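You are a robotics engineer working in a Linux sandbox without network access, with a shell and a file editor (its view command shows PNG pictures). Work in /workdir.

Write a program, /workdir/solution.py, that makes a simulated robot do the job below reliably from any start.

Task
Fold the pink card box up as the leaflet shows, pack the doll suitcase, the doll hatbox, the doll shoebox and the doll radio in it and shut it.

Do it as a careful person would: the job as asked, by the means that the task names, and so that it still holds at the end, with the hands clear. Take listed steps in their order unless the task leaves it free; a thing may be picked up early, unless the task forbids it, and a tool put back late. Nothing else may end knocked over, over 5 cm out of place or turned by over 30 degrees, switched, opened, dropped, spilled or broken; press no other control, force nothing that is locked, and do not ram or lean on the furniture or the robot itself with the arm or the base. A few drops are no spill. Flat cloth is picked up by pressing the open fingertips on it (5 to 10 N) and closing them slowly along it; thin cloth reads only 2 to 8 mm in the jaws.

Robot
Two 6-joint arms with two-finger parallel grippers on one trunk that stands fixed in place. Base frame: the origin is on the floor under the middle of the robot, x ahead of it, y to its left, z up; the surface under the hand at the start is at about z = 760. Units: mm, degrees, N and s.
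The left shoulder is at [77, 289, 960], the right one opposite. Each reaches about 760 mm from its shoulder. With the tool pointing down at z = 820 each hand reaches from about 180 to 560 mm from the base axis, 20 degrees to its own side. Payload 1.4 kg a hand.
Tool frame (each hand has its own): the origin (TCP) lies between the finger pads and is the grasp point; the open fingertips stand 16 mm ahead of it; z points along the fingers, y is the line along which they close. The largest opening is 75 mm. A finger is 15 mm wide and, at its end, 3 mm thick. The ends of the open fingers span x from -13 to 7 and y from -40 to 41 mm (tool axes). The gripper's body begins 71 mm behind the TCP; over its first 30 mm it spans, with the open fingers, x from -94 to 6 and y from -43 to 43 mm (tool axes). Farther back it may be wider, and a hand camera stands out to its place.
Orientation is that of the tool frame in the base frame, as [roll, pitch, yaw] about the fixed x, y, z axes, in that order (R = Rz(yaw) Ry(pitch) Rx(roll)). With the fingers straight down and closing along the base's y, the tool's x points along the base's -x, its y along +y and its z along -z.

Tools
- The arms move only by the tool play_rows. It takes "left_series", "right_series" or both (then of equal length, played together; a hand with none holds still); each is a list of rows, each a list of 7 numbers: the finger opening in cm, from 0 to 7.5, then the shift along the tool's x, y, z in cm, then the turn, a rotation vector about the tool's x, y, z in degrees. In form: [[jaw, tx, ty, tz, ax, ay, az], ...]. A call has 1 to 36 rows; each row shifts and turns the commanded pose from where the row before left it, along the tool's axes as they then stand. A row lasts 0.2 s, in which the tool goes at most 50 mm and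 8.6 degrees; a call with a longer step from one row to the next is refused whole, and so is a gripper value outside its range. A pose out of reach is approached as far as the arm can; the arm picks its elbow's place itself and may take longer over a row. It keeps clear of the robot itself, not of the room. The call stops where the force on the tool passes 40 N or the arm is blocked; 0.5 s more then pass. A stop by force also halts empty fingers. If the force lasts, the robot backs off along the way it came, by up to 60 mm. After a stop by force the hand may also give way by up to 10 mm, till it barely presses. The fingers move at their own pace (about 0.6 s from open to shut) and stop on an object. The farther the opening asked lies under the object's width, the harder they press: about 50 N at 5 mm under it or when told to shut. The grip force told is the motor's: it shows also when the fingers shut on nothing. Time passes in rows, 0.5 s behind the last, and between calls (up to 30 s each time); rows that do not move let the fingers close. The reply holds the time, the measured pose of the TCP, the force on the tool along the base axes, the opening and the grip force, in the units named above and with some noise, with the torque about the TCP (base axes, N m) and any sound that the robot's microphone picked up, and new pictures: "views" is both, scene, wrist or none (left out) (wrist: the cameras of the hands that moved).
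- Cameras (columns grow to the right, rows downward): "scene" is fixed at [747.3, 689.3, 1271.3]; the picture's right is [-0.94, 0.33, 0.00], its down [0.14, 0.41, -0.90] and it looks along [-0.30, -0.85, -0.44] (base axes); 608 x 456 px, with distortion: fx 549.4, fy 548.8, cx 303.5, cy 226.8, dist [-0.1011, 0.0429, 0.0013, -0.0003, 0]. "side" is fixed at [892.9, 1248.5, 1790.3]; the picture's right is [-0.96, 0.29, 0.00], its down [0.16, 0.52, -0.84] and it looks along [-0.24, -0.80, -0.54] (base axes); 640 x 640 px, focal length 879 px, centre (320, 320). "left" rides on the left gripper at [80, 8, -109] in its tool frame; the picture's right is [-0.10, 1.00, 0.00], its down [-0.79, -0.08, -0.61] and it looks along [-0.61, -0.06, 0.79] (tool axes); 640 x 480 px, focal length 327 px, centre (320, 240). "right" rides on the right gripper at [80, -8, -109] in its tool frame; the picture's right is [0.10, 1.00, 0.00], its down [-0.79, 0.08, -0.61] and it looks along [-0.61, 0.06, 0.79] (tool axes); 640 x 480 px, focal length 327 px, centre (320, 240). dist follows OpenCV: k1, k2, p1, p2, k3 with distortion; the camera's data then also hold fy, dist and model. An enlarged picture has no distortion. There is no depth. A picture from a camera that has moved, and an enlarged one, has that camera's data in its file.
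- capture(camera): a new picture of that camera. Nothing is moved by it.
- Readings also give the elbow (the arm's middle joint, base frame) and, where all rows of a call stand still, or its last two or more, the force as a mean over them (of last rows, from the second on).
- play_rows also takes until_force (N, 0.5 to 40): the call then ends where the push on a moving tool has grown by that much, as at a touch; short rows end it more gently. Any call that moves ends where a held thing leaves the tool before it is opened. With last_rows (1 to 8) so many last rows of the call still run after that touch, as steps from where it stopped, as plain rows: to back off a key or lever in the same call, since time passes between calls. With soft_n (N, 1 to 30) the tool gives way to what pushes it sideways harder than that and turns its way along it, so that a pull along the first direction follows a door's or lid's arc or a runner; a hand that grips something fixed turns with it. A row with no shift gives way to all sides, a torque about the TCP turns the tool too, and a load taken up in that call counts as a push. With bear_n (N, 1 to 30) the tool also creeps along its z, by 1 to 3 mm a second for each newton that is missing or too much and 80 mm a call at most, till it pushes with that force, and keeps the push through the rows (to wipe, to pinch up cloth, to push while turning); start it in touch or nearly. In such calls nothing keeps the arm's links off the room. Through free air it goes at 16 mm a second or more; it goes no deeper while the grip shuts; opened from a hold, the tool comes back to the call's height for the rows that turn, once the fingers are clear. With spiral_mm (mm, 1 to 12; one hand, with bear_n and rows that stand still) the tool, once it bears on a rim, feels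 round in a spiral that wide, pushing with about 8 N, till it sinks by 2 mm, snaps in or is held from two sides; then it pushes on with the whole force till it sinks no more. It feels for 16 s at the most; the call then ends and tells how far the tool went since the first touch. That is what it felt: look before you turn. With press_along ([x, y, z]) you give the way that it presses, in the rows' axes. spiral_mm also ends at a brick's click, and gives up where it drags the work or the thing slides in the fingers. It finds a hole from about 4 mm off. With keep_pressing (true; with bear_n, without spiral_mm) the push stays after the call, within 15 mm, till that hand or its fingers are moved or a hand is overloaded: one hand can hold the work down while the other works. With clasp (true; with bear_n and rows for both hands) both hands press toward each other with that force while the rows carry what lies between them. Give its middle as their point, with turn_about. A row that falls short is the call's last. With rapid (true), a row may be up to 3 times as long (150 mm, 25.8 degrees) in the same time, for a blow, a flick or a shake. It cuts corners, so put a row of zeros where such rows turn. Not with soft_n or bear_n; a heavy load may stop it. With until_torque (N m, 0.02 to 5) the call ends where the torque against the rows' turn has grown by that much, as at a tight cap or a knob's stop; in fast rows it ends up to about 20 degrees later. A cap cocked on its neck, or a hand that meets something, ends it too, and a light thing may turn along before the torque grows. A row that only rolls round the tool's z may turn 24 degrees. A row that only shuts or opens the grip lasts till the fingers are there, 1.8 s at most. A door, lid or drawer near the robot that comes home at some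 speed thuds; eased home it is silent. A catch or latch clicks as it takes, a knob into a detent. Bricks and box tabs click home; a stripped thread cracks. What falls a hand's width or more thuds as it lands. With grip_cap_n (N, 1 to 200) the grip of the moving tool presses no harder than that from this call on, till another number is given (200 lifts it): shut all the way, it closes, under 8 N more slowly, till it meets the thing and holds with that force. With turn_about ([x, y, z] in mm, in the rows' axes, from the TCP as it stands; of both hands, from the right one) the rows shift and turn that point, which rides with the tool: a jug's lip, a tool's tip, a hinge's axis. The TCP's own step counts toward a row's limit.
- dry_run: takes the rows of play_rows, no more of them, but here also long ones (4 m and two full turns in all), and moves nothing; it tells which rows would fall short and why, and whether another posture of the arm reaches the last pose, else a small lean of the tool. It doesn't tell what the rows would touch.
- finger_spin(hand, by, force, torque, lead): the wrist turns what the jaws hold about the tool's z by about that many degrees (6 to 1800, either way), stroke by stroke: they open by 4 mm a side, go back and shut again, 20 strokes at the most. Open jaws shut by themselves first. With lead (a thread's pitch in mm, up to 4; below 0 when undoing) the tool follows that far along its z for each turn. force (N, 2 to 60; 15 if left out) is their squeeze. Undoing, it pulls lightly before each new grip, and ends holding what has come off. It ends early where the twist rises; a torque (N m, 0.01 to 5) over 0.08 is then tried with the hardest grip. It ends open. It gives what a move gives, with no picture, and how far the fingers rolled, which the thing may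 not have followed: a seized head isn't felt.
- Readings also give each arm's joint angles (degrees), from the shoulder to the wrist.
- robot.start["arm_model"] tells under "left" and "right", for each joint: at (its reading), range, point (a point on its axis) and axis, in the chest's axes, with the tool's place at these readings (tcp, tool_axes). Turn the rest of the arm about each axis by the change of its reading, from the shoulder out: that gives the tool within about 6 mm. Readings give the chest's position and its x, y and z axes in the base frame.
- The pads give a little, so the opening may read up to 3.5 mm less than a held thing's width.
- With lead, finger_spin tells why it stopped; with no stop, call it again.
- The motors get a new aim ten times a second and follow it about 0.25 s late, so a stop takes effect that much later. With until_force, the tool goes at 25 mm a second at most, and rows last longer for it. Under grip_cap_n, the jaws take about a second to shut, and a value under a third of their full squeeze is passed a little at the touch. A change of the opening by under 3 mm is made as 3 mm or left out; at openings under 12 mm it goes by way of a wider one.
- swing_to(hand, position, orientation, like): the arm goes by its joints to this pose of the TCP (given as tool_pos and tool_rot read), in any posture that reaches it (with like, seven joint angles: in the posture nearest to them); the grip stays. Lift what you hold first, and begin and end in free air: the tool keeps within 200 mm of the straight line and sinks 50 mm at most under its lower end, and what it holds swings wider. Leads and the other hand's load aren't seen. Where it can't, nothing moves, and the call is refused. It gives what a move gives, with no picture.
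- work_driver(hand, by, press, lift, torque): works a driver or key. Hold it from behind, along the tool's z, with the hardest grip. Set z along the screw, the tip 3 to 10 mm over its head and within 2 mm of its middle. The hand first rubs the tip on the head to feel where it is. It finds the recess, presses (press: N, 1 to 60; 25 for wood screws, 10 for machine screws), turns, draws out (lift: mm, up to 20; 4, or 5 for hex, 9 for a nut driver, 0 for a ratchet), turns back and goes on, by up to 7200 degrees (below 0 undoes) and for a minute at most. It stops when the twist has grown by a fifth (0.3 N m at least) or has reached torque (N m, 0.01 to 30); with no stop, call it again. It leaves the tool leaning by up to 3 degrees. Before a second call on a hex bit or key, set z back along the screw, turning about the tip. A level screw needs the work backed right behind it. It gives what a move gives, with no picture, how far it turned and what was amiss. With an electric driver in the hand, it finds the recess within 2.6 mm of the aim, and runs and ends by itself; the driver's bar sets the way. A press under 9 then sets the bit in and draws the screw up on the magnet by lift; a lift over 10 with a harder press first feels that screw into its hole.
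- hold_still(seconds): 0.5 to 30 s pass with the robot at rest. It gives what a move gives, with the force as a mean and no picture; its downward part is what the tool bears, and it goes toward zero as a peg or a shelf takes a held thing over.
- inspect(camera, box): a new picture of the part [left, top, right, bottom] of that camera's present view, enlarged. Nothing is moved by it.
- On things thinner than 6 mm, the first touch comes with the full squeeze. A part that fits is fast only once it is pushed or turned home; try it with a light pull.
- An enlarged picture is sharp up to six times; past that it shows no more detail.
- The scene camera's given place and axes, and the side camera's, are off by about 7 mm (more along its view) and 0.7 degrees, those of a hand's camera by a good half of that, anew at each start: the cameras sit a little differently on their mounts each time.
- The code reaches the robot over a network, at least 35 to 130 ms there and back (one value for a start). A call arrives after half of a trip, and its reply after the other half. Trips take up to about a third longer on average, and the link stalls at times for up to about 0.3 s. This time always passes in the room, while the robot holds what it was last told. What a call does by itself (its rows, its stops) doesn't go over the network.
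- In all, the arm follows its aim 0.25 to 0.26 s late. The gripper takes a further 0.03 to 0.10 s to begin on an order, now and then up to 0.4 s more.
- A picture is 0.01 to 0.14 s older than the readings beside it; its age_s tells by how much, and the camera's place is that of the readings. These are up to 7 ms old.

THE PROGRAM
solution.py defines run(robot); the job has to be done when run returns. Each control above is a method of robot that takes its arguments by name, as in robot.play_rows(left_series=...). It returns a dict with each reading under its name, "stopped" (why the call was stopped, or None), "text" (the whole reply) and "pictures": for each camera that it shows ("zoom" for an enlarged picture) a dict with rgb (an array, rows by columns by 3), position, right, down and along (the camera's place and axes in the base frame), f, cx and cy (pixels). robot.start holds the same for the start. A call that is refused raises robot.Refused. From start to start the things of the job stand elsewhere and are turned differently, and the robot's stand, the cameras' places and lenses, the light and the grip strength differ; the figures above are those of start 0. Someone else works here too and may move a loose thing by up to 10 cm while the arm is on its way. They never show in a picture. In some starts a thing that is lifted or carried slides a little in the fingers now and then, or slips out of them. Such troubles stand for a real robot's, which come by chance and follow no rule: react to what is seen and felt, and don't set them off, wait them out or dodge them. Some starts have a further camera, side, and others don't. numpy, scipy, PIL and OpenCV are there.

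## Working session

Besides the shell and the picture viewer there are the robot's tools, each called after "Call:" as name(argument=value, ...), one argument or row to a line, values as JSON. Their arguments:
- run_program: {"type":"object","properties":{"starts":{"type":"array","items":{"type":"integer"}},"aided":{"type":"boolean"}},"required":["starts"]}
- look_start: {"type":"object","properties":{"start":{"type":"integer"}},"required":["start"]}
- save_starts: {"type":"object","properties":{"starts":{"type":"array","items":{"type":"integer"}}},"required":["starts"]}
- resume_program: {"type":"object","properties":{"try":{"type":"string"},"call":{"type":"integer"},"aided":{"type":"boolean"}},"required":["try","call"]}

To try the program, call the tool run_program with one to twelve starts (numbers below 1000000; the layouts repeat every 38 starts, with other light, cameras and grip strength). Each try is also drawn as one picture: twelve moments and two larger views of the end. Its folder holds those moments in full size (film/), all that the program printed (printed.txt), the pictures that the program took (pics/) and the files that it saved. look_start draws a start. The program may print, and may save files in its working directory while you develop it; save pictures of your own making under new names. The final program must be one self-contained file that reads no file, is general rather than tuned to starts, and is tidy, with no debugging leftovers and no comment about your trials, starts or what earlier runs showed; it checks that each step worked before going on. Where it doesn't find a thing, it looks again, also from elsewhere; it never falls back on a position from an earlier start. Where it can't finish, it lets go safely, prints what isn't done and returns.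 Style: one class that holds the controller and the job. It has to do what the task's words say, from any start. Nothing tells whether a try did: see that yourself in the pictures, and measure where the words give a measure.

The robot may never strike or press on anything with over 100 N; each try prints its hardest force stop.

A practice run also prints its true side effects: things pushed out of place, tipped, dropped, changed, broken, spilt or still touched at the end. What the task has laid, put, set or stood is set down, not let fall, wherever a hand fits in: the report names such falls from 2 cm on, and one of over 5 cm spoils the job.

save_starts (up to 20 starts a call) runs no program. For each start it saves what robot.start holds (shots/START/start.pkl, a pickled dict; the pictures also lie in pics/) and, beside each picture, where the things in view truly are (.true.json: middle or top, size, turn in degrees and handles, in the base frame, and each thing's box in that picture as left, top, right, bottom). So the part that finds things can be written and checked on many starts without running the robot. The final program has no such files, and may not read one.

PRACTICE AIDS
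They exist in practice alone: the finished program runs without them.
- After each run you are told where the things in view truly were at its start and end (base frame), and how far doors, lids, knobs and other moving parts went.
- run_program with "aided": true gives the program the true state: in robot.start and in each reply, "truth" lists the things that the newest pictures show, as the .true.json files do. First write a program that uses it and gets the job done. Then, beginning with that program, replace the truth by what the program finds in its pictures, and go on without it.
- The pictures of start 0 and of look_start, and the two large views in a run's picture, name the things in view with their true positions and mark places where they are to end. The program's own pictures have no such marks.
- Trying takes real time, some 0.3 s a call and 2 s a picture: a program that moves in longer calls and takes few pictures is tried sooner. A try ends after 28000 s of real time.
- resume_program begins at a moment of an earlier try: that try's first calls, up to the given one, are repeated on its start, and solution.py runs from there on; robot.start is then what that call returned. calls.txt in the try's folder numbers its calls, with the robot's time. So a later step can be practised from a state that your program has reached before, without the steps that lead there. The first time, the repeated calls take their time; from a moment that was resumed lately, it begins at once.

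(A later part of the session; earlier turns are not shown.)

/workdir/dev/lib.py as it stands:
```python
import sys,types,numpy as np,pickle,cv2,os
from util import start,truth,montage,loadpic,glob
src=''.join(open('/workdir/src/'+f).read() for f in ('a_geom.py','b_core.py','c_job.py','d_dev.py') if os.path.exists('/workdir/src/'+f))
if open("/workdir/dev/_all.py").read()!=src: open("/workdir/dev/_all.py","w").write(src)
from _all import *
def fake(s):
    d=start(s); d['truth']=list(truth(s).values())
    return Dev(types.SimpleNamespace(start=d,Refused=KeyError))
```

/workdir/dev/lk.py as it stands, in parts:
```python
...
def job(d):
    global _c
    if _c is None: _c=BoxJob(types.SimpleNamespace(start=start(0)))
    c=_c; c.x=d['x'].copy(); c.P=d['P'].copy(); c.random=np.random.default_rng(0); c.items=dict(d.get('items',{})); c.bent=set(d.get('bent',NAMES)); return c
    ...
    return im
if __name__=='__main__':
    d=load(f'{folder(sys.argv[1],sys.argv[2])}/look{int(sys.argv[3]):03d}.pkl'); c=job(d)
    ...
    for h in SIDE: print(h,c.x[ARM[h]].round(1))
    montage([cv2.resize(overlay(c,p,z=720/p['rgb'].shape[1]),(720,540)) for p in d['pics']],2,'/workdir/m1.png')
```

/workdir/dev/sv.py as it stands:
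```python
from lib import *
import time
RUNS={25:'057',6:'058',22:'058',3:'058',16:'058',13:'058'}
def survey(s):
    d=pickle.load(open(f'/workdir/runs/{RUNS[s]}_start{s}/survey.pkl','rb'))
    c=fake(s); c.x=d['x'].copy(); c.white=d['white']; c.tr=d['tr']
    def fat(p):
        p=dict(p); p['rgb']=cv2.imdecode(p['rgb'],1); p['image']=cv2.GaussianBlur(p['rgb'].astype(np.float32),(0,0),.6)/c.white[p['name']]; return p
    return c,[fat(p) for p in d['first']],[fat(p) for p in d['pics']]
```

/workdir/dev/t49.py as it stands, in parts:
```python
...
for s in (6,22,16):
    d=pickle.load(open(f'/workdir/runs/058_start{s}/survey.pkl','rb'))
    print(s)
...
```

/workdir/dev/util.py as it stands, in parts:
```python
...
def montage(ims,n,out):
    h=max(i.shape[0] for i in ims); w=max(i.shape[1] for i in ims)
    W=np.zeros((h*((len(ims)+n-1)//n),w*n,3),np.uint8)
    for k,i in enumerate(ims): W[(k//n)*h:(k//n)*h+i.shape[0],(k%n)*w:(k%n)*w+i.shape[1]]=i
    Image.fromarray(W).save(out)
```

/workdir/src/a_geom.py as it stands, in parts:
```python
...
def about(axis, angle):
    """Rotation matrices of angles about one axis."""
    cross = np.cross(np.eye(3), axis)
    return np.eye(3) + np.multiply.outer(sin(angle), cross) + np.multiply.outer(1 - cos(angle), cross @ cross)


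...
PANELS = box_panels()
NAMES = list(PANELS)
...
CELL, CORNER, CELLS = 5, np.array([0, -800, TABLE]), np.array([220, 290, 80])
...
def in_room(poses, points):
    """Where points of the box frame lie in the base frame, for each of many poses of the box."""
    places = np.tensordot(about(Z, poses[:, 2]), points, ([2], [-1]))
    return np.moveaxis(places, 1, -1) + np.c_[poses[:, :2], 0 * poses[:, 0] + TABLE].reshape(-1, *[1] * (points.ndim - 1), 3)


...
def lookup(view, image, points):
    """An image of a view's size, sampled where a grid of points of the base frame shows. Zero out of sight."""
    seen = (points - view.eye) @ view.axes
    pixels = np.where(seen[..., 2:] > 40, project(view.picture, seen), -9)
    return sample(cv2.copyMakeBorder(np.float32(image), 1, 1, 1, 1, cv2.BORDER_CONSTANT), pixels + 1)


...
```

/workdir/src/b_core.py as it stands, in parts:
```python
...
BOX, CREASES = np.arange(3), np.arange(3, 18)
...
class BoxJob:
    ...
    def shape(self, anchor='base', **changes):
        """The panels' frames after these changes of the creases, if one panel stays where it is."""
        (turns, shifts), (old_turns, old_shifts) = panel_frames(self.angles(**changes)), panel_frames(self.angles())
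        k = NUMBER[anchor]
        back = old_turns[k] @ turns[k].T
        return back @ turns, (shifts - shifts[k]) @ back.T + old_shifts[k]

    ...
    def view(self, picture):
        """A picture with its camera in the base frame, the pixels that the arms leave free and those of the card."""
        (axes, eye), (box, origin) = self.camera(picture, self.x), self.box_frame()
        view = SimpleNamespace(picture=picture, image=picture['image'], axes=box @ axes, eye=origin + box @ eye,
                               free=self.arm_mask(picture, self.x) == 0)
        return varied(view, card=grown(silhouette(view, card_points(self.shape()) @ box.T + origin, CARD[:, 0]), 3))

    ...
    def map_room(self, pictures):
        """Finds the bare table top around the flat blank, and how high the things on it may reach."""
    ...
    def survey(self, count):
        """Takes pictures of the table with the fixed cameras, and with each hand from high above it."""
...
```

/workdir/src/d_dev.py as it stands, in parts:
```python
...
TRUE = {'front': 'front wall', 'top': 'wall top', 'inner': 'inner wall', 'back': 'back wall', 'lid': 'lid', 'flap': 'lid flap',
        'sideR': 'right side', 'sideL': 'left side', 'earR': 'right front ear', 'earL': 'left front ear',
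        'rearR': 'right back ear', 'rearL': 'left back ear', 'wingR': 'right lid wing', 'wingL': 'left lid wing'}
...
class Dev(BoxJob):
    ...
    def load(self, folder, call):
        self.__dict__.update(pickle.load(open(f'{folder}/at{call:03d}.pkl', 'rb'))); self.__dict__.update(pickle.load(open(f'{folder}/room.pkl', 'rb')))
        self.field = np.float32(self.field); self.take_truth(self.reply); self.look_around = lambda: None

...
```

View /workdir/runs/077_start9/film.png

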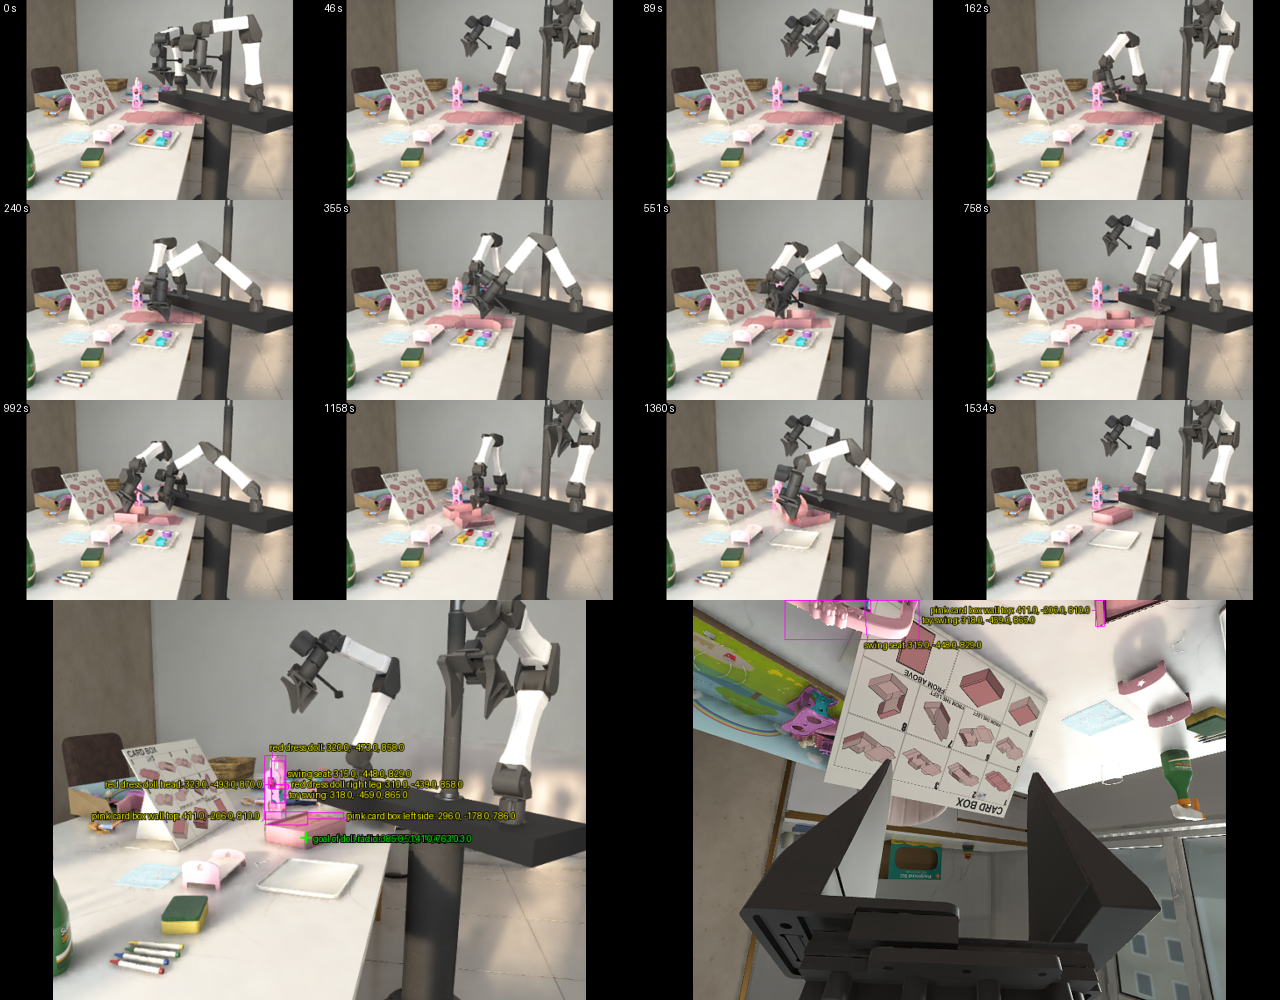

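```bash
cd /workdir/dev; cat > tie.py <<'E'
from lib import *
import sys
for f in sorted(sum((glob.glob(f'/workdir/runs/{r}*_start*') for r in sys.argv[1:]),[])):
    last=None; o=[]; first=None
    for a in sorted(glob.glob(f+'/at*.pkl'),key=lambda a:int(a.split('at')[-1][:-4])):
        d=pickle.load(open(a,'rb')); tr=d['tr']
        ties={n:t for n,t in tr.items() if 'tie' in n}
        if first is None and '' in tr: first=tr['']
        for n,t in ties.items():
            p=np.r_[t['centre'],t['yaw']]
            if last is None or abs(p-last).max()>4:
                o.append(f"{a.split('/')[-1][:-4]} {p.round()}"+(f" box {((p[:3]-first['centre'])@about(Z,first['yaw'])).round()}" if last is None else ''))
                last=p
    print(f.split('/')[-1],*o)
print(sorted(set(n for n in tr if n not in TRUE.values())))
E
python tie.py 07
```

```text
070_start34 at594 [ 616.  -32.  764. -135.] box [-250.  150.    2.]
071_start34 at396 [ 616.  -32.  764. -135.] box [-251.  151.    2.]
072_start0 at122 [ 616. -173.  764. -135.] box [-163.  126.    2.] at270 [ 617. -165.  764. -133.]
072_start25 at114 [ 616.  -32.  764. -135.] box [-197.  129.    3.]
072_start3 at060 [608. -37. 764. -90.] box [-172.   92.    3.]
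072_start33 at062 [ 545. -103.  764. -135.] box [-194.   65.    3.]
072_start34 at100 [ 616.  -32.  764. -135.] box [-190.  157.    3.]
072_start9 at114 [ 580.  -67.  764. -135.] box [-220.  203.    3.]
073_start0
074_start0 at093 [ 616. -173.  764. -135.] box [-163.  126.    2.]
075_start0
076_start1 at068 [ 545. -173.  764. -135.] box [-178.  114.    3.] at234 [ 543. -182.  764. -138.] at313 [ 549. -180.  764. -154.]
076_start2 at085 [ 580. -209.  764. -135.] box [-148.  194.    3.] at258 [ 581. -205.  764. -140.]
076_start25 at095 [ 616.  -32.  764. -135.] box [-197.  129.    3.]
076_start33 at062 [ 545. -103.  764. -135.] box [-194.   65.    3.] at293 [ 562.  -76.  764. -154.]
076_start4 at064 [ 651.  -67.  764. -135.] box [-265.   93.    3.] at700 [ 656.  -72.  764. -118.]
076_start5 at231 [608.  63. 764. -90.] box [-119.  286.    3.]
077_start0 at127 [ 616. -173.  764. -135.] box [-163.  126.    2.]
077_start3 at094 [608. -37. 764. -90.] box [-172.   92.    3.] at336 [ 543.   46.  764. -159.] at495 [ 544.   52.  764. -153.]
077_start6 at096 [ 580. -138.  764. -135.] box [-253.  165.    3.]
077_start7 at098 [ 510. -138.  764. -135.] box [-196.   58.    3.] at182 [ 514. -128.  764. -128.] at272 [ 515. -129.  764. -121.] at394 [ 528. -122.  764. -149.] at578 [ 507.  -60.  764. -141.]
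077_start8 at092 [ 545. -173.  764. -135.] box [-225.  163.    3.]
077_start9 at096 [ 580.  -67.  764. -135.] box [-220.  203.    3.] at182 [ 598.  -14.  764. -123.] at437 [ 598.    2.  764. -116.]
['', 'big doll', 'big doll right arm', 'big doll right leg', 'card box leaflet', 'doll bed', 'doll hatbox', 'doll radio', 'doll shoebox', 'doll suitcase', 'inside', 'red dress doll', 'red dress doll head', 'red dress doll left arm', 'red dress doll left leg', 'red dress doll right arm', 'red dress doll right leg', 'small white tray', 'sponge', 'swing seat', 'toy swing', 'twist tie']
```

```bash
cd /workdir/dev; ls -la ../runs/07*/survey.pkl | awk '{print $5,$9}'; ls maps | wc -l; ls *.py | tr '\n' ' '; cat > tv.py <<'E'
from lk import *
def tie_of(f):
    for a in sorted(glob.glob(f+'/at*.pkl'),key=lambda a:int(a.split('at')[-1][:-4])):
        d=pickle.load(open(a,'rb'))
        if 'twist tie' in d['tr']: return np.array(d['tr']['twist tie']['centre'])
def first(f):
    a=sorted(glob.glob(f+'/at*.pkl'),key=lambda a:int(a.split('at')[-1][:-4]))[0]; return pickle.load(open(a,'rb'))
def setup(f):
    d=load(f+'/survey.pkl'); c=job(d); e=first(f); c.x=e['x'].copy(); c.P=e['P']; c.items=e['items']; return c,d['pics']
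if __name__=='__main__':
  ims=[]
  for f in sys.argv[1:]:
    f=glob.glob(f'/workdir/runs/{f}')[0]; c,pics=setup(f); t=tie_of(f)
    G=np.stack(np.meshgrid(np.arange(-60,60,.75),np.arange(-60,60,.75),[0],indexing='ij'),-1)[:,:,0]+t
    row=[]
    for p in pics:
        v=c.view(p); m=lookup(v,np.float32(v.free),G)
        if m.mean()>.8: row.append((np.linalg.norm(v.eye-t)/p['f'],np.uint8(lookup(v,np.float32(p['rgb']),G)).copy(),p['name']))
    row=sorted(row,key=lambda r:r[0])[:8]
    for dd,im,n in row: cv2.putText(im,f'{n[:2]} {dd:.1f}',(2,12),0,.4,(255,0,0))
    ims+=[r[1] for r in row]+[np.zeros((160,160,3),np.uint8)]*(8-len(row))
  montage(ims,8,'/workdir/m1.png')
E
python tv.py 077_start3 077_start7 077_start9 077_start0 077_start6 077_start8
```

```text
7609592 ../runs/072_start0/survey.pkl
7501922 ../runs/072_start25/survey.pkl
7296280 ../runs/072_start3/survey.pkl
7393152 ../runs/072_start33/survey.pkl
6598477 ../runs/072_start34/survey.pkl
7717901 ../runs/072_start9/survey.pkl
6844133 ../runs/076_start1/survey.pkl
7324037 ../runs/076_start2/survey.pkl
7502082 ../runs/076_start25/survey.pkl
7393120 ../runs/076_start33/survey.pkl
7139667 ../runs/076_start4/survey.pkl
7197046 ../runs/076_start5/survey.pkl
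38
_all.py a_geom_old13.py a_geom_old14.py ang.py b_core_old1.py b_core_old11.py b_core_old12.py b_core_old13.py b_core_old14.py b_core_old5.py base0.py base1.py c_job_old.py c_job_old10.py c_job_old11.py c_job_old12.py c_job_old13.py c_job_old14.py c_job_old2.py c_job_old3.py c_job_old4.py c_job_old5.py c_job_old6.py c_job_old9.py ch1.py ch2.py ch3.py ch4.py d_dev_old1.py e1.py e2.py e3.py e4.py ed.py ev.py foldcal.py foldcal2.py kin.py lg.py lib.py lk.py maps.py mis.py mkmaps.py mont.py off.py off_old.py offsum.py p1.py p2.py p3.py p4.py pk.py sp.py spe.py st.py st2.py st3.py sv.py t1.py t10.py t11.py t12.py t2.py t20.py t21.py t22.py t23.py t3.py t30.py t31.py t32.py t33.py t34.py t35.py t36.py t37.py t38.py t39.py t4.py t40.py t41.py t42.py t43.py t44.py t45.py t46.py t47.py t48.py t49.py t5.py t50.py t51.py t52.py t53.py t54.py t55.py t56.py t57.py t58.py t59.py t6.py t60.py t61.py t62.py t63.py t64.py t65.py t66.py t67.py t68.py t69.py t7.py t70.py t71.py t72.py t73.py t8.py t9.py tie.py upd.py upd2.py upds.py upds2.py util.py vis.py Traceback (most recent call last):
  File "/workdir/dev/tv.py", line 13, in <module>
    f=glob.glob(f'/workdir/runs/{f}')[0]; c,pics=setup(f); t=tie_of(f)
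                                                 ~~~~~^^^
  File "/workdir/dev/tv.py", line 9, in setup
    d=load(f+'/survey.pkl'); c=job(d); e=first(f); c.x=e['x'].copy(); c.P=e['P']; c.items=e['items']; return c,d['pics']
  File "/workdir/dev/lk.py", line 5, in load
    d=pickle.load(open(path,'rb'))
                  ~~~~^^^^^^^^^^^
FileNotFoundError: [Errno 2] No such file or directory: '/workdir/runs/077_start3/survey.pkl'
```

View /workdir/m1.png

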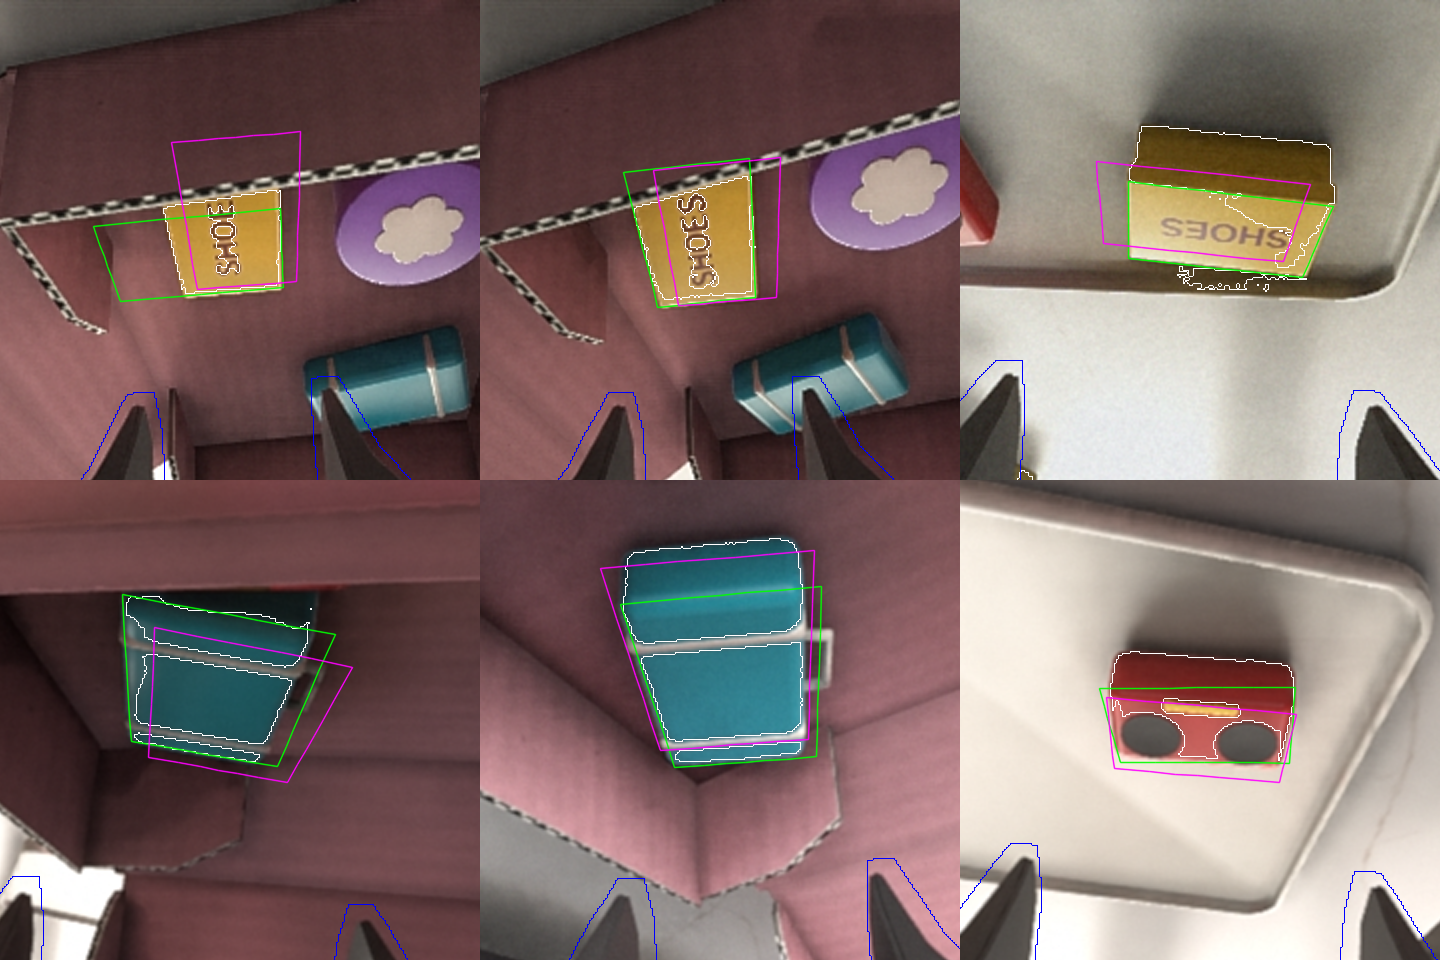

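```bash
cd /workdir/runs; for d in 076_start4 077_*; do echo $d $(ls $d | sed 's/[0-9]*//g' | sort | uniq -c | tr '\n' ' ') $(du -sh $d | cut -f1) $(ls $d/look* | tail -1) $(grep -c '^   look' $d/log.txt); done; ls -la 077_start3/look00* 077_start3/at094.pkl| awk '{print $5,$9}' | head -4; ls 077_start0; ls /workdir/pics | head; cat /workdir/dev/mkmaps.py /workdir/dev/maps.py | head -40
```

```text
076_start4 36 at.pkl 1 calls.txt 1 film.png 1 log.txt 93 look.pkl 1 printed.txt 1 room.pkl 1 solution.py 12 spot.pkl 1 survey.pkl 245M 076_start4/look093.pkl 93
077_start0 4 at.pkl 1 calls.txt 1 film.png 1 log.txt 7 look.pkl 1 printed.txt 1 solution.py 14M 077_start0/look007.pkl 7
077_start3 40 at.pkl 1 calls.txt 1 film.png 1 log.txt 94 look.pkl 1 printed.txt 1 solution.py 12 spot.pkl 162M 077_start3/look100.pkl 102
077_start6 49 at.pkl 1 calls.txt 1 film.png 1 log.txt 108 look.pkl 1 printed.txt 1 solution.py 34 spot.pkl 217M 077_start6/look108.pkl 108
077_start7 34 at.pkl 1 calls.txt 1 film.png 1 log.txt 72 look.pkl 1 printed.txt 1 solution.py 15 spot.pkl 131M 077_start7/look074.pkl 74
077_start8 31 at.pkl 1 calls.txt 1 film.png 1 log.txt 72 look.pkl 1 printed.txt 1 solution.py 15 spot.pkl 136M 077_start8/look099.pkl 102
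077_start9 32 at.pkl 1 calls.txt 1 film.png 1 log.txt 72 look.pkl 1 printed.txt 1 solution.py 15 spot.pkl 142M 077_start9/look072.pkl 72
46829 077_start3/at094.pkl
1872491 077_start3/look001.pkl
1527726 077_start3/look002.pkl
1535842 077_start3/look003.pkl
at100.pkl
at127.pkl
at153.pkl
at185.pkl
calls.txt
film.png
log.txt
look001.pkl
look002.pkl
look003.pkl
look004.pkl
look005.pkl
look006.pkl
look007.pkl
printed.txt
solution.py
from sv import *
import _all
def cloth(s):
    c=fake(s); p=c.develop('side',c.reply['pictures']['side']); v=c.view(p); im=lookup(v,v.image,GROUND+2*Z)
    m=(im[...,2]>im[...,0]*1.1)&(im[...,1]>im[...,0]*1.05)&(im[...,0]>.6*im[...,2])&(im[...,0]>60)
    T=truth(s); tray=np.mean([T['doll '+n]['centre'] for n in ITEMS],0)
    m&=(np.linalg.norm(GROUND-tray,axis=-1)<480)&(GROUND[...,0]>tray[0])&(GROUND[...,1]>tray[1]-330)
    lab,n=ndimage.label(grown(m,2,-4,2)); k=np.bincount(lab.ravel())[1:].argmax()+1
    return GROUND[lab==k].mean(0),(lab==k).sum()
x,P,al,tr=pickle.load(open('/tmp/cal13.pkl','rb')); c=fake(13); c.x=x
for p in al: p['image']=np.float32(p['image'])
c.find_items(al); keep={}; df=_all.distance_field
_all.distance_field=lambda h:(keep.update(h=h),df(h))[1]
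c.map_room(al); H=keep['h']; tray=np.mean([p[:2] for p in c.items.values()],0)
H[np.linalg.norm(GROUND[...,:2]-tray,axis=-1)<150]=0
ref=cloth(13)[0]; SQ=(3,5,10,16,20,27,29,36); ims=[]
B,o=c.box_frame(); tie=B@[-200,180,0]+o
for s in range(38):
    at,n=cloth(s); R=about(Z,-45. if s in SQ else 0.); G=(GROUND-at)@R.T+ref
    h=H[cells(G[...,:2])]*((G[...,0]>60)&(G[...,1]>-795))
    T=truth(s); its={n:np.r_[T['doll '+n]['centre'][:2],T['doll '+n]['yaw'],4.] for n in ITEMS}
    tc=np.mean([p[:2] for p in its.values()],0); L=(GROUND-np.r_[tc,0])@about(Z,its['suitcase'][2]-4)
    h=np.where((abs(L[...,0])<106)&(abs(L[...,1])<96),12,h)
    edge=(G[...,:2]-[326,115])@unit(np.array([1.,-1.]))
    t=T['pink card box']; pose=np.r_[t['centre'][:2],t['yaw']]; cp=in_room(pose[None],card_points(c.shape()))[0]
    card=np.zeros(h.shape); card[cells(cp[:,:2])]=1; card=grown(card,4,-4); h=h*(card==0)
    tab=((edge>0)&(grown(h>0,4)==0)&(np.linalg.norm(G-tie,axis=-1)>45)&(GROUND[...,0]>185)|(grown(card,5)>0))&(h==0)
    pickle.dump((h,inside(tab),its),open(f'/workdir/dev/maps/{s}.pkl','wb'))
    im=cv2.applyColorMap(np.uint8(np.clip(h/330,0,1)*255),cv2.COLORMAP_TURBO)[...,::-1].copy(); im[tab]=90; im[card>0]=(255,150,170); im[:36,73:247]//=2
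    im=im[190:10:-1,250:30:-1].copy(); cv2.putText(im,f'{s} {n}',(2,12),0,.45,(255,255,255)); ims.append(im)
montage(ims,7,'/workdir/m1.png')
from off import *
class Got(Exception): pass
def capture(c,f,*a,**k):
    def arrange(moves,*a,**k): c.got=moves if isinstance(moves,list) else [moves]; raise Got()
    c.arrange=arrange
    try: f(*a,**k)
    except Got: pass
    return c.got
def handfree(c,move,keep=400):
```

```bash
cd /workdir/dev; ls -laS ../runs/077_start8 | head -3 | awk '{print $5,$9}'; ls -la ../runs/076_start4/room.pkl | awk '{print $5}'; python tv.py 072_start3 072_start9 072_start0 076_start1 076_start2 076_start33 076_start4 076_start5 && echo ok
```

```text
 
3641042 look080.pkl
3639724 look084.pkl
12525696
ok
```

View /workdir/m1.png

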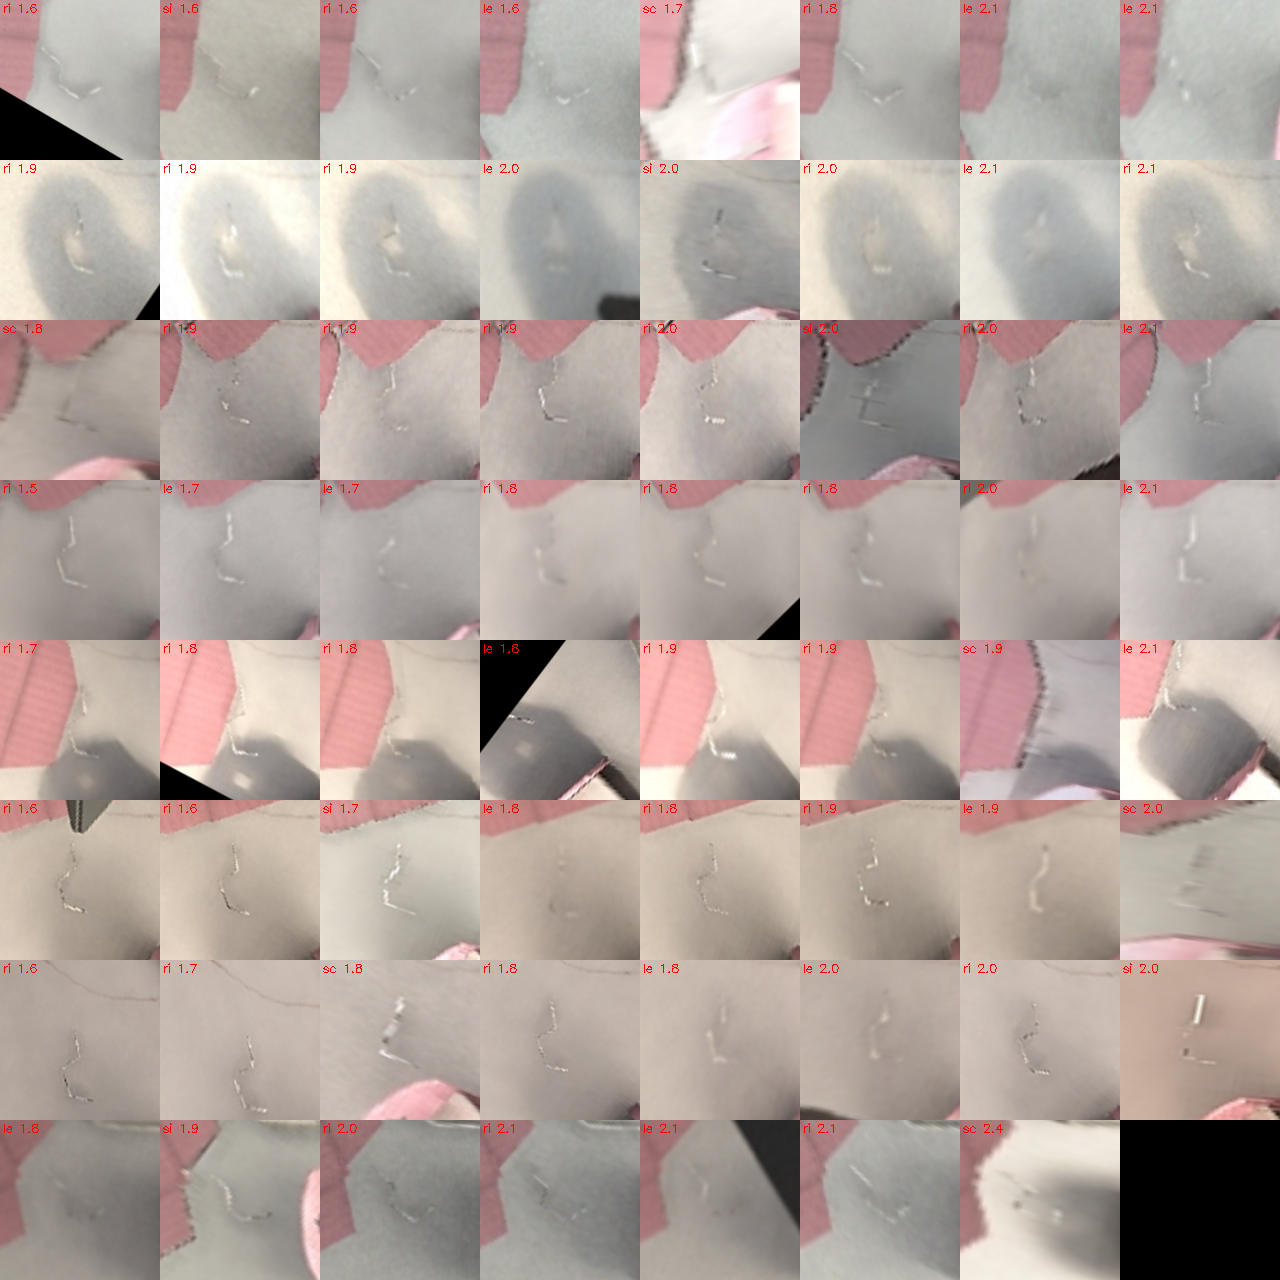

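```bash
cd /workdir/dev; grep -n -A9 "^def inside\|^def tilted\|^def distance_field\|^def lookup\|^def cells" ../src/a_geom.py | cut -c1-170; grep -n "^CORNER\|^CELL\|^GROUND\|^AFAR\|^POSTS\|^BEAM" ../src/a_geom.py; cat > tm.py <<'E'
from tv import *
ims=[]
for f in sys.argv[1:]:
    f=glob.glob(f'/workdir/runs/{f}')[0]; c,pics=setup(f); t=tie_of(f); c.map_room(pics)
    h=(c.field==0).sum(2)*5.
    im=cv2.applyColorMap(np.uint8(np.clip(h/330,0,1)*255),cv2.COLORMAP_TURBO)[...,::-1].copy(); im[c.table>0]=120
    im=cv2.resize(im,None,fx=3,fy=3,interpolation=cv2.INTER_NEAREST)
    px=lambda p:np.int32(((p[...,:2]-CORNER[:2])/CELL*3+1)[...,::-1]); fr=c.shape()
    for k,n in enumerate(NAMES): cv2.polylines(im,[px(in_room(c.x[None,BOX],PANELS[n][3]@fr[0][k][:,:2].T+fr[1][k])[0])],True,(255,150,170),1)
    cv2.circle(im,px(t).tolist(),16,(255,255,255),1)
    im=im[540:40:-1,690:140:-1].copy(); cv2.putText(im,f[-11:],(2,22),0,.6,(255,255,255)); ims.append(im)
montage(ims,3,'/workdir/m1.png')
E
python tm.py 072_start3 072_start9 072_start0 076_start1 076_start2 076_start5
```

```text
318:def tilted(frames, angle):
319-    """The panels' frames when the box rides on its front edge."""
320-    swing, edge = about(X, angle), -73 * Y
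321-    return swing @ frames[0], (frames[1] - edge) @ swing.T + edge
322-
323-
324-def panel_gap(frames, name, points):
325-    """Distance of points of the box frame from a panel."""
326-    k = NUMBER[name]
327-    flat = (points - frames[1][k]) @ frames[0][k]
--
376:def cells(points):
377-    """Indices of the room's grid for points of the base frame."""
378-    return tuple(np.clip((points[..., i] - CORNER[i]) / CELL + .5, 0, CELLS[i] - 1).astype(np.intp) for i in range(points.shape[-1]))
379-
380-
381:def inside(mask):
382-    """How far each cell of the ground lies inside a mask."""
383-    return CELL * cv2.distanceTransform(np.uint8(mask), cv2.DIST_L2, 5).clip(0, 200)
384-
385-
386:def distance_field(heights):
387-    """Each cell's distance from the robot's beam and posts and from things of these heights on the table."""
388-    z = CELL * np.arange(CELLS[2], dtype=np.float32)
389-    beside = np.linalg.norm(GROUND[..., :2] - np.clip(GROUND[..., :2], *BEAM[:, :2]), axis=-1).astype(np.float32)
390-    squares = beside[..., None] ** 2 + np.float32(z - np.clip(z, *BEAM[:, 2] - TABLE)) ** 2
391-    for x, y, radius, top in POSTS:
392-        beside = np.float32(np.linalg.norm(GROUND[..., :2] - [x, y], axis=-1, keepdims=True) - radius)
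393-        squares = np.minimum(squares, beside.clip(0) ** 2 + (z + TABLE - top).clip(0) ** 2)
394-    for lower, upper in zip(LEVELS[:-1], LEVELS[1:]):
395-        squares = np.minimum(squares, inside(heights <= lower)[..., None] ** 2 + np.maximum(z - upper, 0) ** 2)
--
454:def lookup(view, image, points):
455-    """An image of a view's size, sampled where a grid of points of the base frame shows. Zero out of sight."""
456-    seen = (points - view.eye) @ view.axes
457-    pixels = np.where(seen[..., 2:] > 40, project(view.picture, seen), -9)
458-    return sample(cv2.copyMakeBorder(np.float32(image), 1, 1, 1, 1, cv2.BORDER_CONSTANT), pixels + 1)
459-
460-
461-def silhouette(view, points, parts, shrink=1):
462-    """The pixels that some convex solids cover. Parts tells the solid that each point belongs to."""
463-    seen = (points - view.eye) @ view.axes
368:CELL, CORNER, CELLS = 5, np.array([0, -800, TABLE]), np.array([220, 290, 80])
369:GROUND = np.stack(np.meshgrid(*map(np.arange, CELLS[:2]), 0, indexing='ij'), -1)[:, :, 0] * CELL + CORNER
371:BEAM = np.array([[-120, -435, 792], [178, 435, 862]])
372:POSTS = ((0, 0, 45, 2000), (60, 300, 58, 950), (60, -300, 58, 950))  # x, y, radius and top of the mast and the arms' feet
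373:AFAR = np.min([np.linalg.norm(GROUND - arm_foot(hand), axis=-1) for hand in SIDE], 0)  # from the nearer arm's foot
```

View /workdir/m1.png

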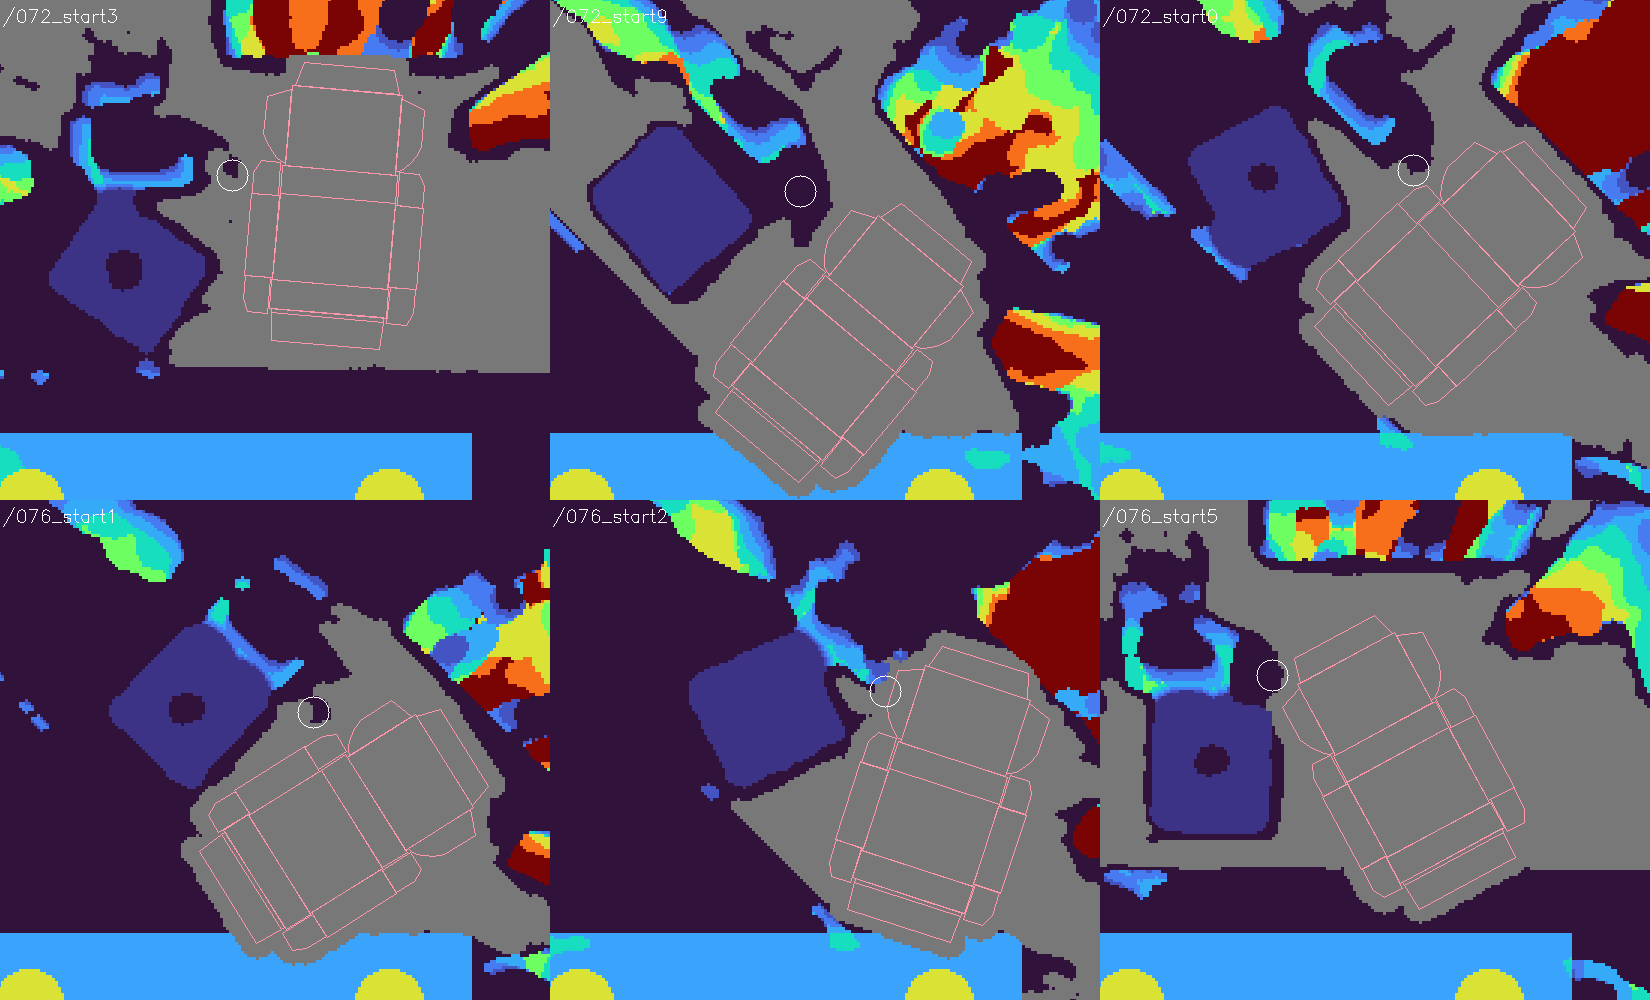

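```bash
cd /workdir/dev; python lg.py 077 3 886 1048 | grep -v "miss\|lead"
```

```text
 STEP lid
 chose right q [-18 49 72 45 61 45] lean 29 at [19 247 88] hold (([10, -78, 63]), 49) 1s
 look 51 n4 q39 off [1 1 0]
898 l pin tip [13 -71 44] err [-1 -6 -7] F [0 -4 17] w 0 box [457 -117 -153]
900 r shut_lid tip [11 238 77] err [-1 0 2] F [0 0 1] w 0
904 r shut_lid tip [15 16 79] err [3 0 -4] F [1 -1 3] w 0 back=90 lid=64
 look 52 n2 q34 off [1 2 0]
908 l shut_lid tip [11 -118 73] err [-1 -1 -3] F [-1 2 -2] w 0
 chose left q [30 40 87 35 60 66] lean 31 at [7 -98 100] hold None 0s
 look 53 n3 q23 off [1 1 0]
915 l shut_lid tip [4 -91 86] err [-2 0 1] F [1 -2 1] w 0
917 l shut_lid tip [4 -74 92] err [-2 6 7] F [2 -2 0] w 0
919 r shut_lid tip [18 12 77] err [5 -4 -6] F [3 -1 2] w 0 lid=65
927 l shut_lid tip [7 -72 79] err [-4 8 6] F [1 -3 1] w 0 flap=68
929 r shut_lid tip [22 11 76] err [9 -4 -7] F [0 1 2] w 0
935 l shut_lid tip [6 -62 70] err [-5 13 11] F [1 -1 1] w 0 back=88 lid=74 box [462 -126 -153]
937 r shut_lid tip [22 8 73] err [10 -7 -9] F [-1 2 1] w 0 back=89 flap=66
945 l shut_lid tip [7 -58 62] err [-4 12 10] F [2 -5 2] w 0 back=87 lid=78 flap=74
947 r shut_lid tip [23 4 71] err [11 -9 -10] F [0 1 1] w 0 lid=79 flap=71
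955 l shut_lid tip [6 -56 61] err [-5 16 19] F [1 -2 1] w 0
967 l shut_lid tip [4 -89 84] err [-1 -2 -5] F [-2 2 0] w 0 back=90 lid=83
975 r shut_lid tip [14 8 101] err [0 2 -1] F [0 1 -2] w 0 back=83 lid=65 flap=45 rearR=91 box [468 -126 -154]
 look 54 n4 q35 off [1 2 0] back:84/83 lid:65/65 flap:88/45
 look 55 n4 q29 off [1 2 0] back:51/52 lid:52/51 flap:88/45 back=52 lid=51 rearR=90 box [466 -127 -155]
 STEP lid
 chose right q [-6 41 72 54 35 -27] lean 54 at [-7 105 162] hold (([35, -77, 64]), 49) 1s
 look 56 n4 q30 off [1 2 0] flap:88/45 rearL=89
999 l pin tip [37 -69 44] err [2 -3 -6] F [0 -3 15] w 0
1001 r shut_lid tip [-10 95 148] err [-1 2 -2] F [-1 0 1] w 0
1005 r shut_lid tip [-17 25 119] err [-8 9 36] F [4 4 13] w 0 lid=59 wingL=92
 look 57 n2 q30 off [1 2 0] back:90/52 lid:76/58 flap:88/45 wingR=95
1011 r shut_lid tip [-10 100 170] err [-1 4 5] F [0 0 -1] w 0 lid=52 wingL=90
TROUBLE the lid doesn't go between the walls
1013 l withdraw tip [31 -68 55] err [-3 1 7] F [0 -2 1] w 0
1015 l withdraw tip [39 -85 128] err [-2 0 -2] F [-1 1 0] w 0
 look 58 n4 q36 off [2 2 0] back:68/52 lid:30/51 flap:88/45 wingL:95/90
 STEP lid
 chose right q [-3 34 77 61 68 84] lean 21 at [3 100 171] hold (([17, -77, 64]), 48) 1s
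 look 59 n4 q28 off [2 1 0] back:69/52 lid:27/51 flap:88/45 wingL:95/90 rearR=94
1033 l pin tip [18 -73 44] err [0 -8 -6] F [2 -6 17] w 0
1035 r shut_lid tip [-3 93 159] err [-1 2 0] F [-2 1 0] w 0
1037 r shut_lid tip [-19 37 111] err [-16 21 28] F [4 4 13] w 0 back=68 lid=59 wingL=88 box [468 -127 -154]
 look 60 n2 q34 off [1 2 0] back:90/68 flap:88/45 wingL:95/88
1041 r shut_lid tip [-2 94 174] err [0 2 1] F [1 -1 0] w 0 lid=52
TROUBLE the lid doesn't go between the walls
1043 l withdraw tip [22 -68 54] err [-2 4 6] F [0 -2 0] w 0
1045 l withdraw tip [12 -86 128] err [-3 -1 -2] F [0 0 -2] w 0 back=52
 look 61 n4 q29 off [2 1 0] back:54/52 lid:50/51 flap:88/45 wingL:95/87
```

```bash
cd /workdir/dev; python lg.py 077 7 958 1060 | grep -v "miss\|lead" | head -42; echo ======; python lg.py 077 8 989 1150 | grep -v "miss\|lead" | head -52
```

```text
 STEP lid
 STEP lid
 STEP lid
 slide from [379 -146 524] to [343 -92 524] in 3
 chose right q [28 45 84 54 89 50] lean 1 at [-8 -69 43] hold None 0s
 look 64 n4 q34 off [2 0 0] lid:9/-0 wingL:108/94
968 r take tip [-7 -68 30] err [1 1 2] F [1 0 1] w 36
971 r slide tip [41 -112 31] err [0 0 3] F [-2 -2 -1] w 9 inner=102 box [333 -93 164]
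974 r let_go tip [-7 -69 73] err [2 1 0] F [0 -1 0] w 36 top=78 inner=100
 look 65 n4 q37 off [1 -1 -1] back:26/33 lid:9/-0 wingL:108/94
 STEP lid
 STEP lid
 STEP lid
 chose right q [-25 12 127 49 67 -1] lean 24 at [-8 246 90] hold (([0, -77, 64]), 49) 1s
 look 66 n4 q36 off [1 -1 -1] back:26/33 lid:8/-0 wingL:108/94
992 l pin tip [4 -70 47] err [2 -5 -3] F [2 -4 16] w 0
994 r shut_lid tip [-1 240 76] err [0 1 0] F [0 0 0] w 0
998 r shut_lid tip [-2 18 83] err [-1 2 0] F [0 -1 3] w 0 back=91 lid=59
 look 67 n2 q30 off [2 0 -1] wingL:108/94
1002 l shut_lid tip [1 -118 75] err [-1 -2 -1] F [0 0 -1] w 0
 chose left q [33 37 85 60 78 91] lean 11 at [0 -102 102] hold None 0s
 look 68 n3 q20 off [1 0 -1] wingL:108/94
1009 l shut_lid tip [3 -94 89] err [0 -1 2] F [1 0 0] w 0
1011 l shut_lid tip [2 -78 93] err [-1 3 5] F [4 -2 0] w 0
1013 r shut_lid tip [-1 17 83] err [0 2 0] F [1 2 2] w 0
1019 l shut_lid tip [2 -75 78] err [-3 5 5] F [1 -1 1] w 0 flap=59
1021 r shut_lid tip [0 18 83] err [1 2 0] F [0 1 2] w 0
1025 l shut_lid tip [2 -67 68] err [-3 6 5] F [0 -2 1] w 0 flap=75
1027 r shut_lid tip [0 17 82] err [1 2 0] F [0 3 2] w 0
1031 l shut_lid tip [2 -58 59] err [-4 6 6] F [1 -3 0] w 0 flap=93
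1033 r shut_lid tip [0 16 82] err [1 2 1] F [-1 5 6] w 0
1037 l shut_lid tip [2 -58 58] err [-5 6 7] F [0 -4 0] w 0
1047 l shut_lid tip [1 -92 86] err [-1 -3 -2] F [0 0 -1] w 0 box [341 -72 166]
1055 r shut_lid tip [-1 5 107] err [0 -1 4] F [0 0 -1] w 0 back=88 flap=58
 look 69 n4 q21 off [1 1 -1] back:84/88 lid:75/71 flap:88/58 rearL:92/102 wingL:108/94
 look 70 n8 q11 off [0 -1 0] back:57/51 lid:41/41 flap:88/55 wingL:108/94 back=51 lid=41 flap=55 rearR=92 rearL=93 box [347 -70 165]
 look 71 n14 q20 off [0 -1 0] back:52/51 lid:41/41 flap:88/55 wingL:108/94
 look 72 n22 q19 off [-3 -3 -180] back:83/51 lid:94/41 flap:88/55 wingL:108/94
TROUBLE the box isn't to be made out
 look 73 n4 q20 off [1 0 -180] back:84/51 lid:95/41 flap:88/55 wingL:108/94
 look 74 n8 q27 off [1 1 -180] back:89/51 lid:91/41 flap:88/55 wingL:108/94
======
 STEP lid
 STEP lid
 STEP lid
 slide from [355 -213 1638] to [404 -228 1778] in 14
 chose right q [4 7 144 30 92 77] lean 1 at [96 9 35] hold None 0s
 look 55 n4 q43 off [1 0 0]
997 r take tip [99 7 22] err [2 -2 2] F [1 1 1] w 36
1002 r slide tip [-120 83 24] err [1 -2 4] F [4 0 0] w 2 box [399 -223 -23]
1005 r let_go tip [94 9 67] err [-2 1 2] F [1 0 -1] w 36
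 look 56 n4 q19 off [0 -1 1]
 look 57 n8 q18 off [0 -1 0]
 look 58 n14 q22 off [1 0 1]
 look 59 n22 q23 off [0 -1 1]
TROUBLE the box isn't to be made out
 look 60 n4 q22 off [1 0 1]
 look 61 n8 q24 off [1 0 1]
 look 62 n14 q26 off [1 0 1]
 STEP lid
 chose left q [22 48 76 36 62 72] lean 33 at [-7 247 87] hold (([3, -78 , 63]), 50) 1s
 look 63 n4 q43 off [1 0 1]
1121 r pin tip [-2 -67 48] err [-7 1 -1] F [1 0 14] w 0 front=90
1123 l shut_lid tip [-7 231 78] err [-2 -3 2] F [-1 1 1] w 0 top=83 inner=96
1127 l shut_lid tip [-8 15 80] err [-3 0 -3] F [0 0 2] w 0 back=91 lid=63
 look 64 n2 q44 off [2 1 1] inner:100/96
1131 r shut_lid tip [3 -116 80] err [0 1 4] F [0 0 -2] w 0 front=89 flap=48
 chose right q [-18 25 108 50 64 12] lean 27 at [6 -99 98] hold None 0s
 look 65 n3 q39 off [2 2 1] inner:100/96 flap:56/48
1138 r shut_lid tip [-4 -89 88] err [-2 2 3] F [0 0 0] w 0
1140 r shut_lid tip [-3 -81 87] err [-2 -2 2] F [-1 -3 -1] w 0 back=89 lid=64 flap=55
1142 l shut_lid tip [-11 14 80] err [-7 -2 -4] F [2 2 4] w 0
1148 r shut_lid tip [-3 -73 76] err [-5 0 1] F [0 -3 0] w 0 flap=75
1150 l shut_lid tip [-11 14 81] err [-6 -2 -2] F [0 3 4] w 0
```

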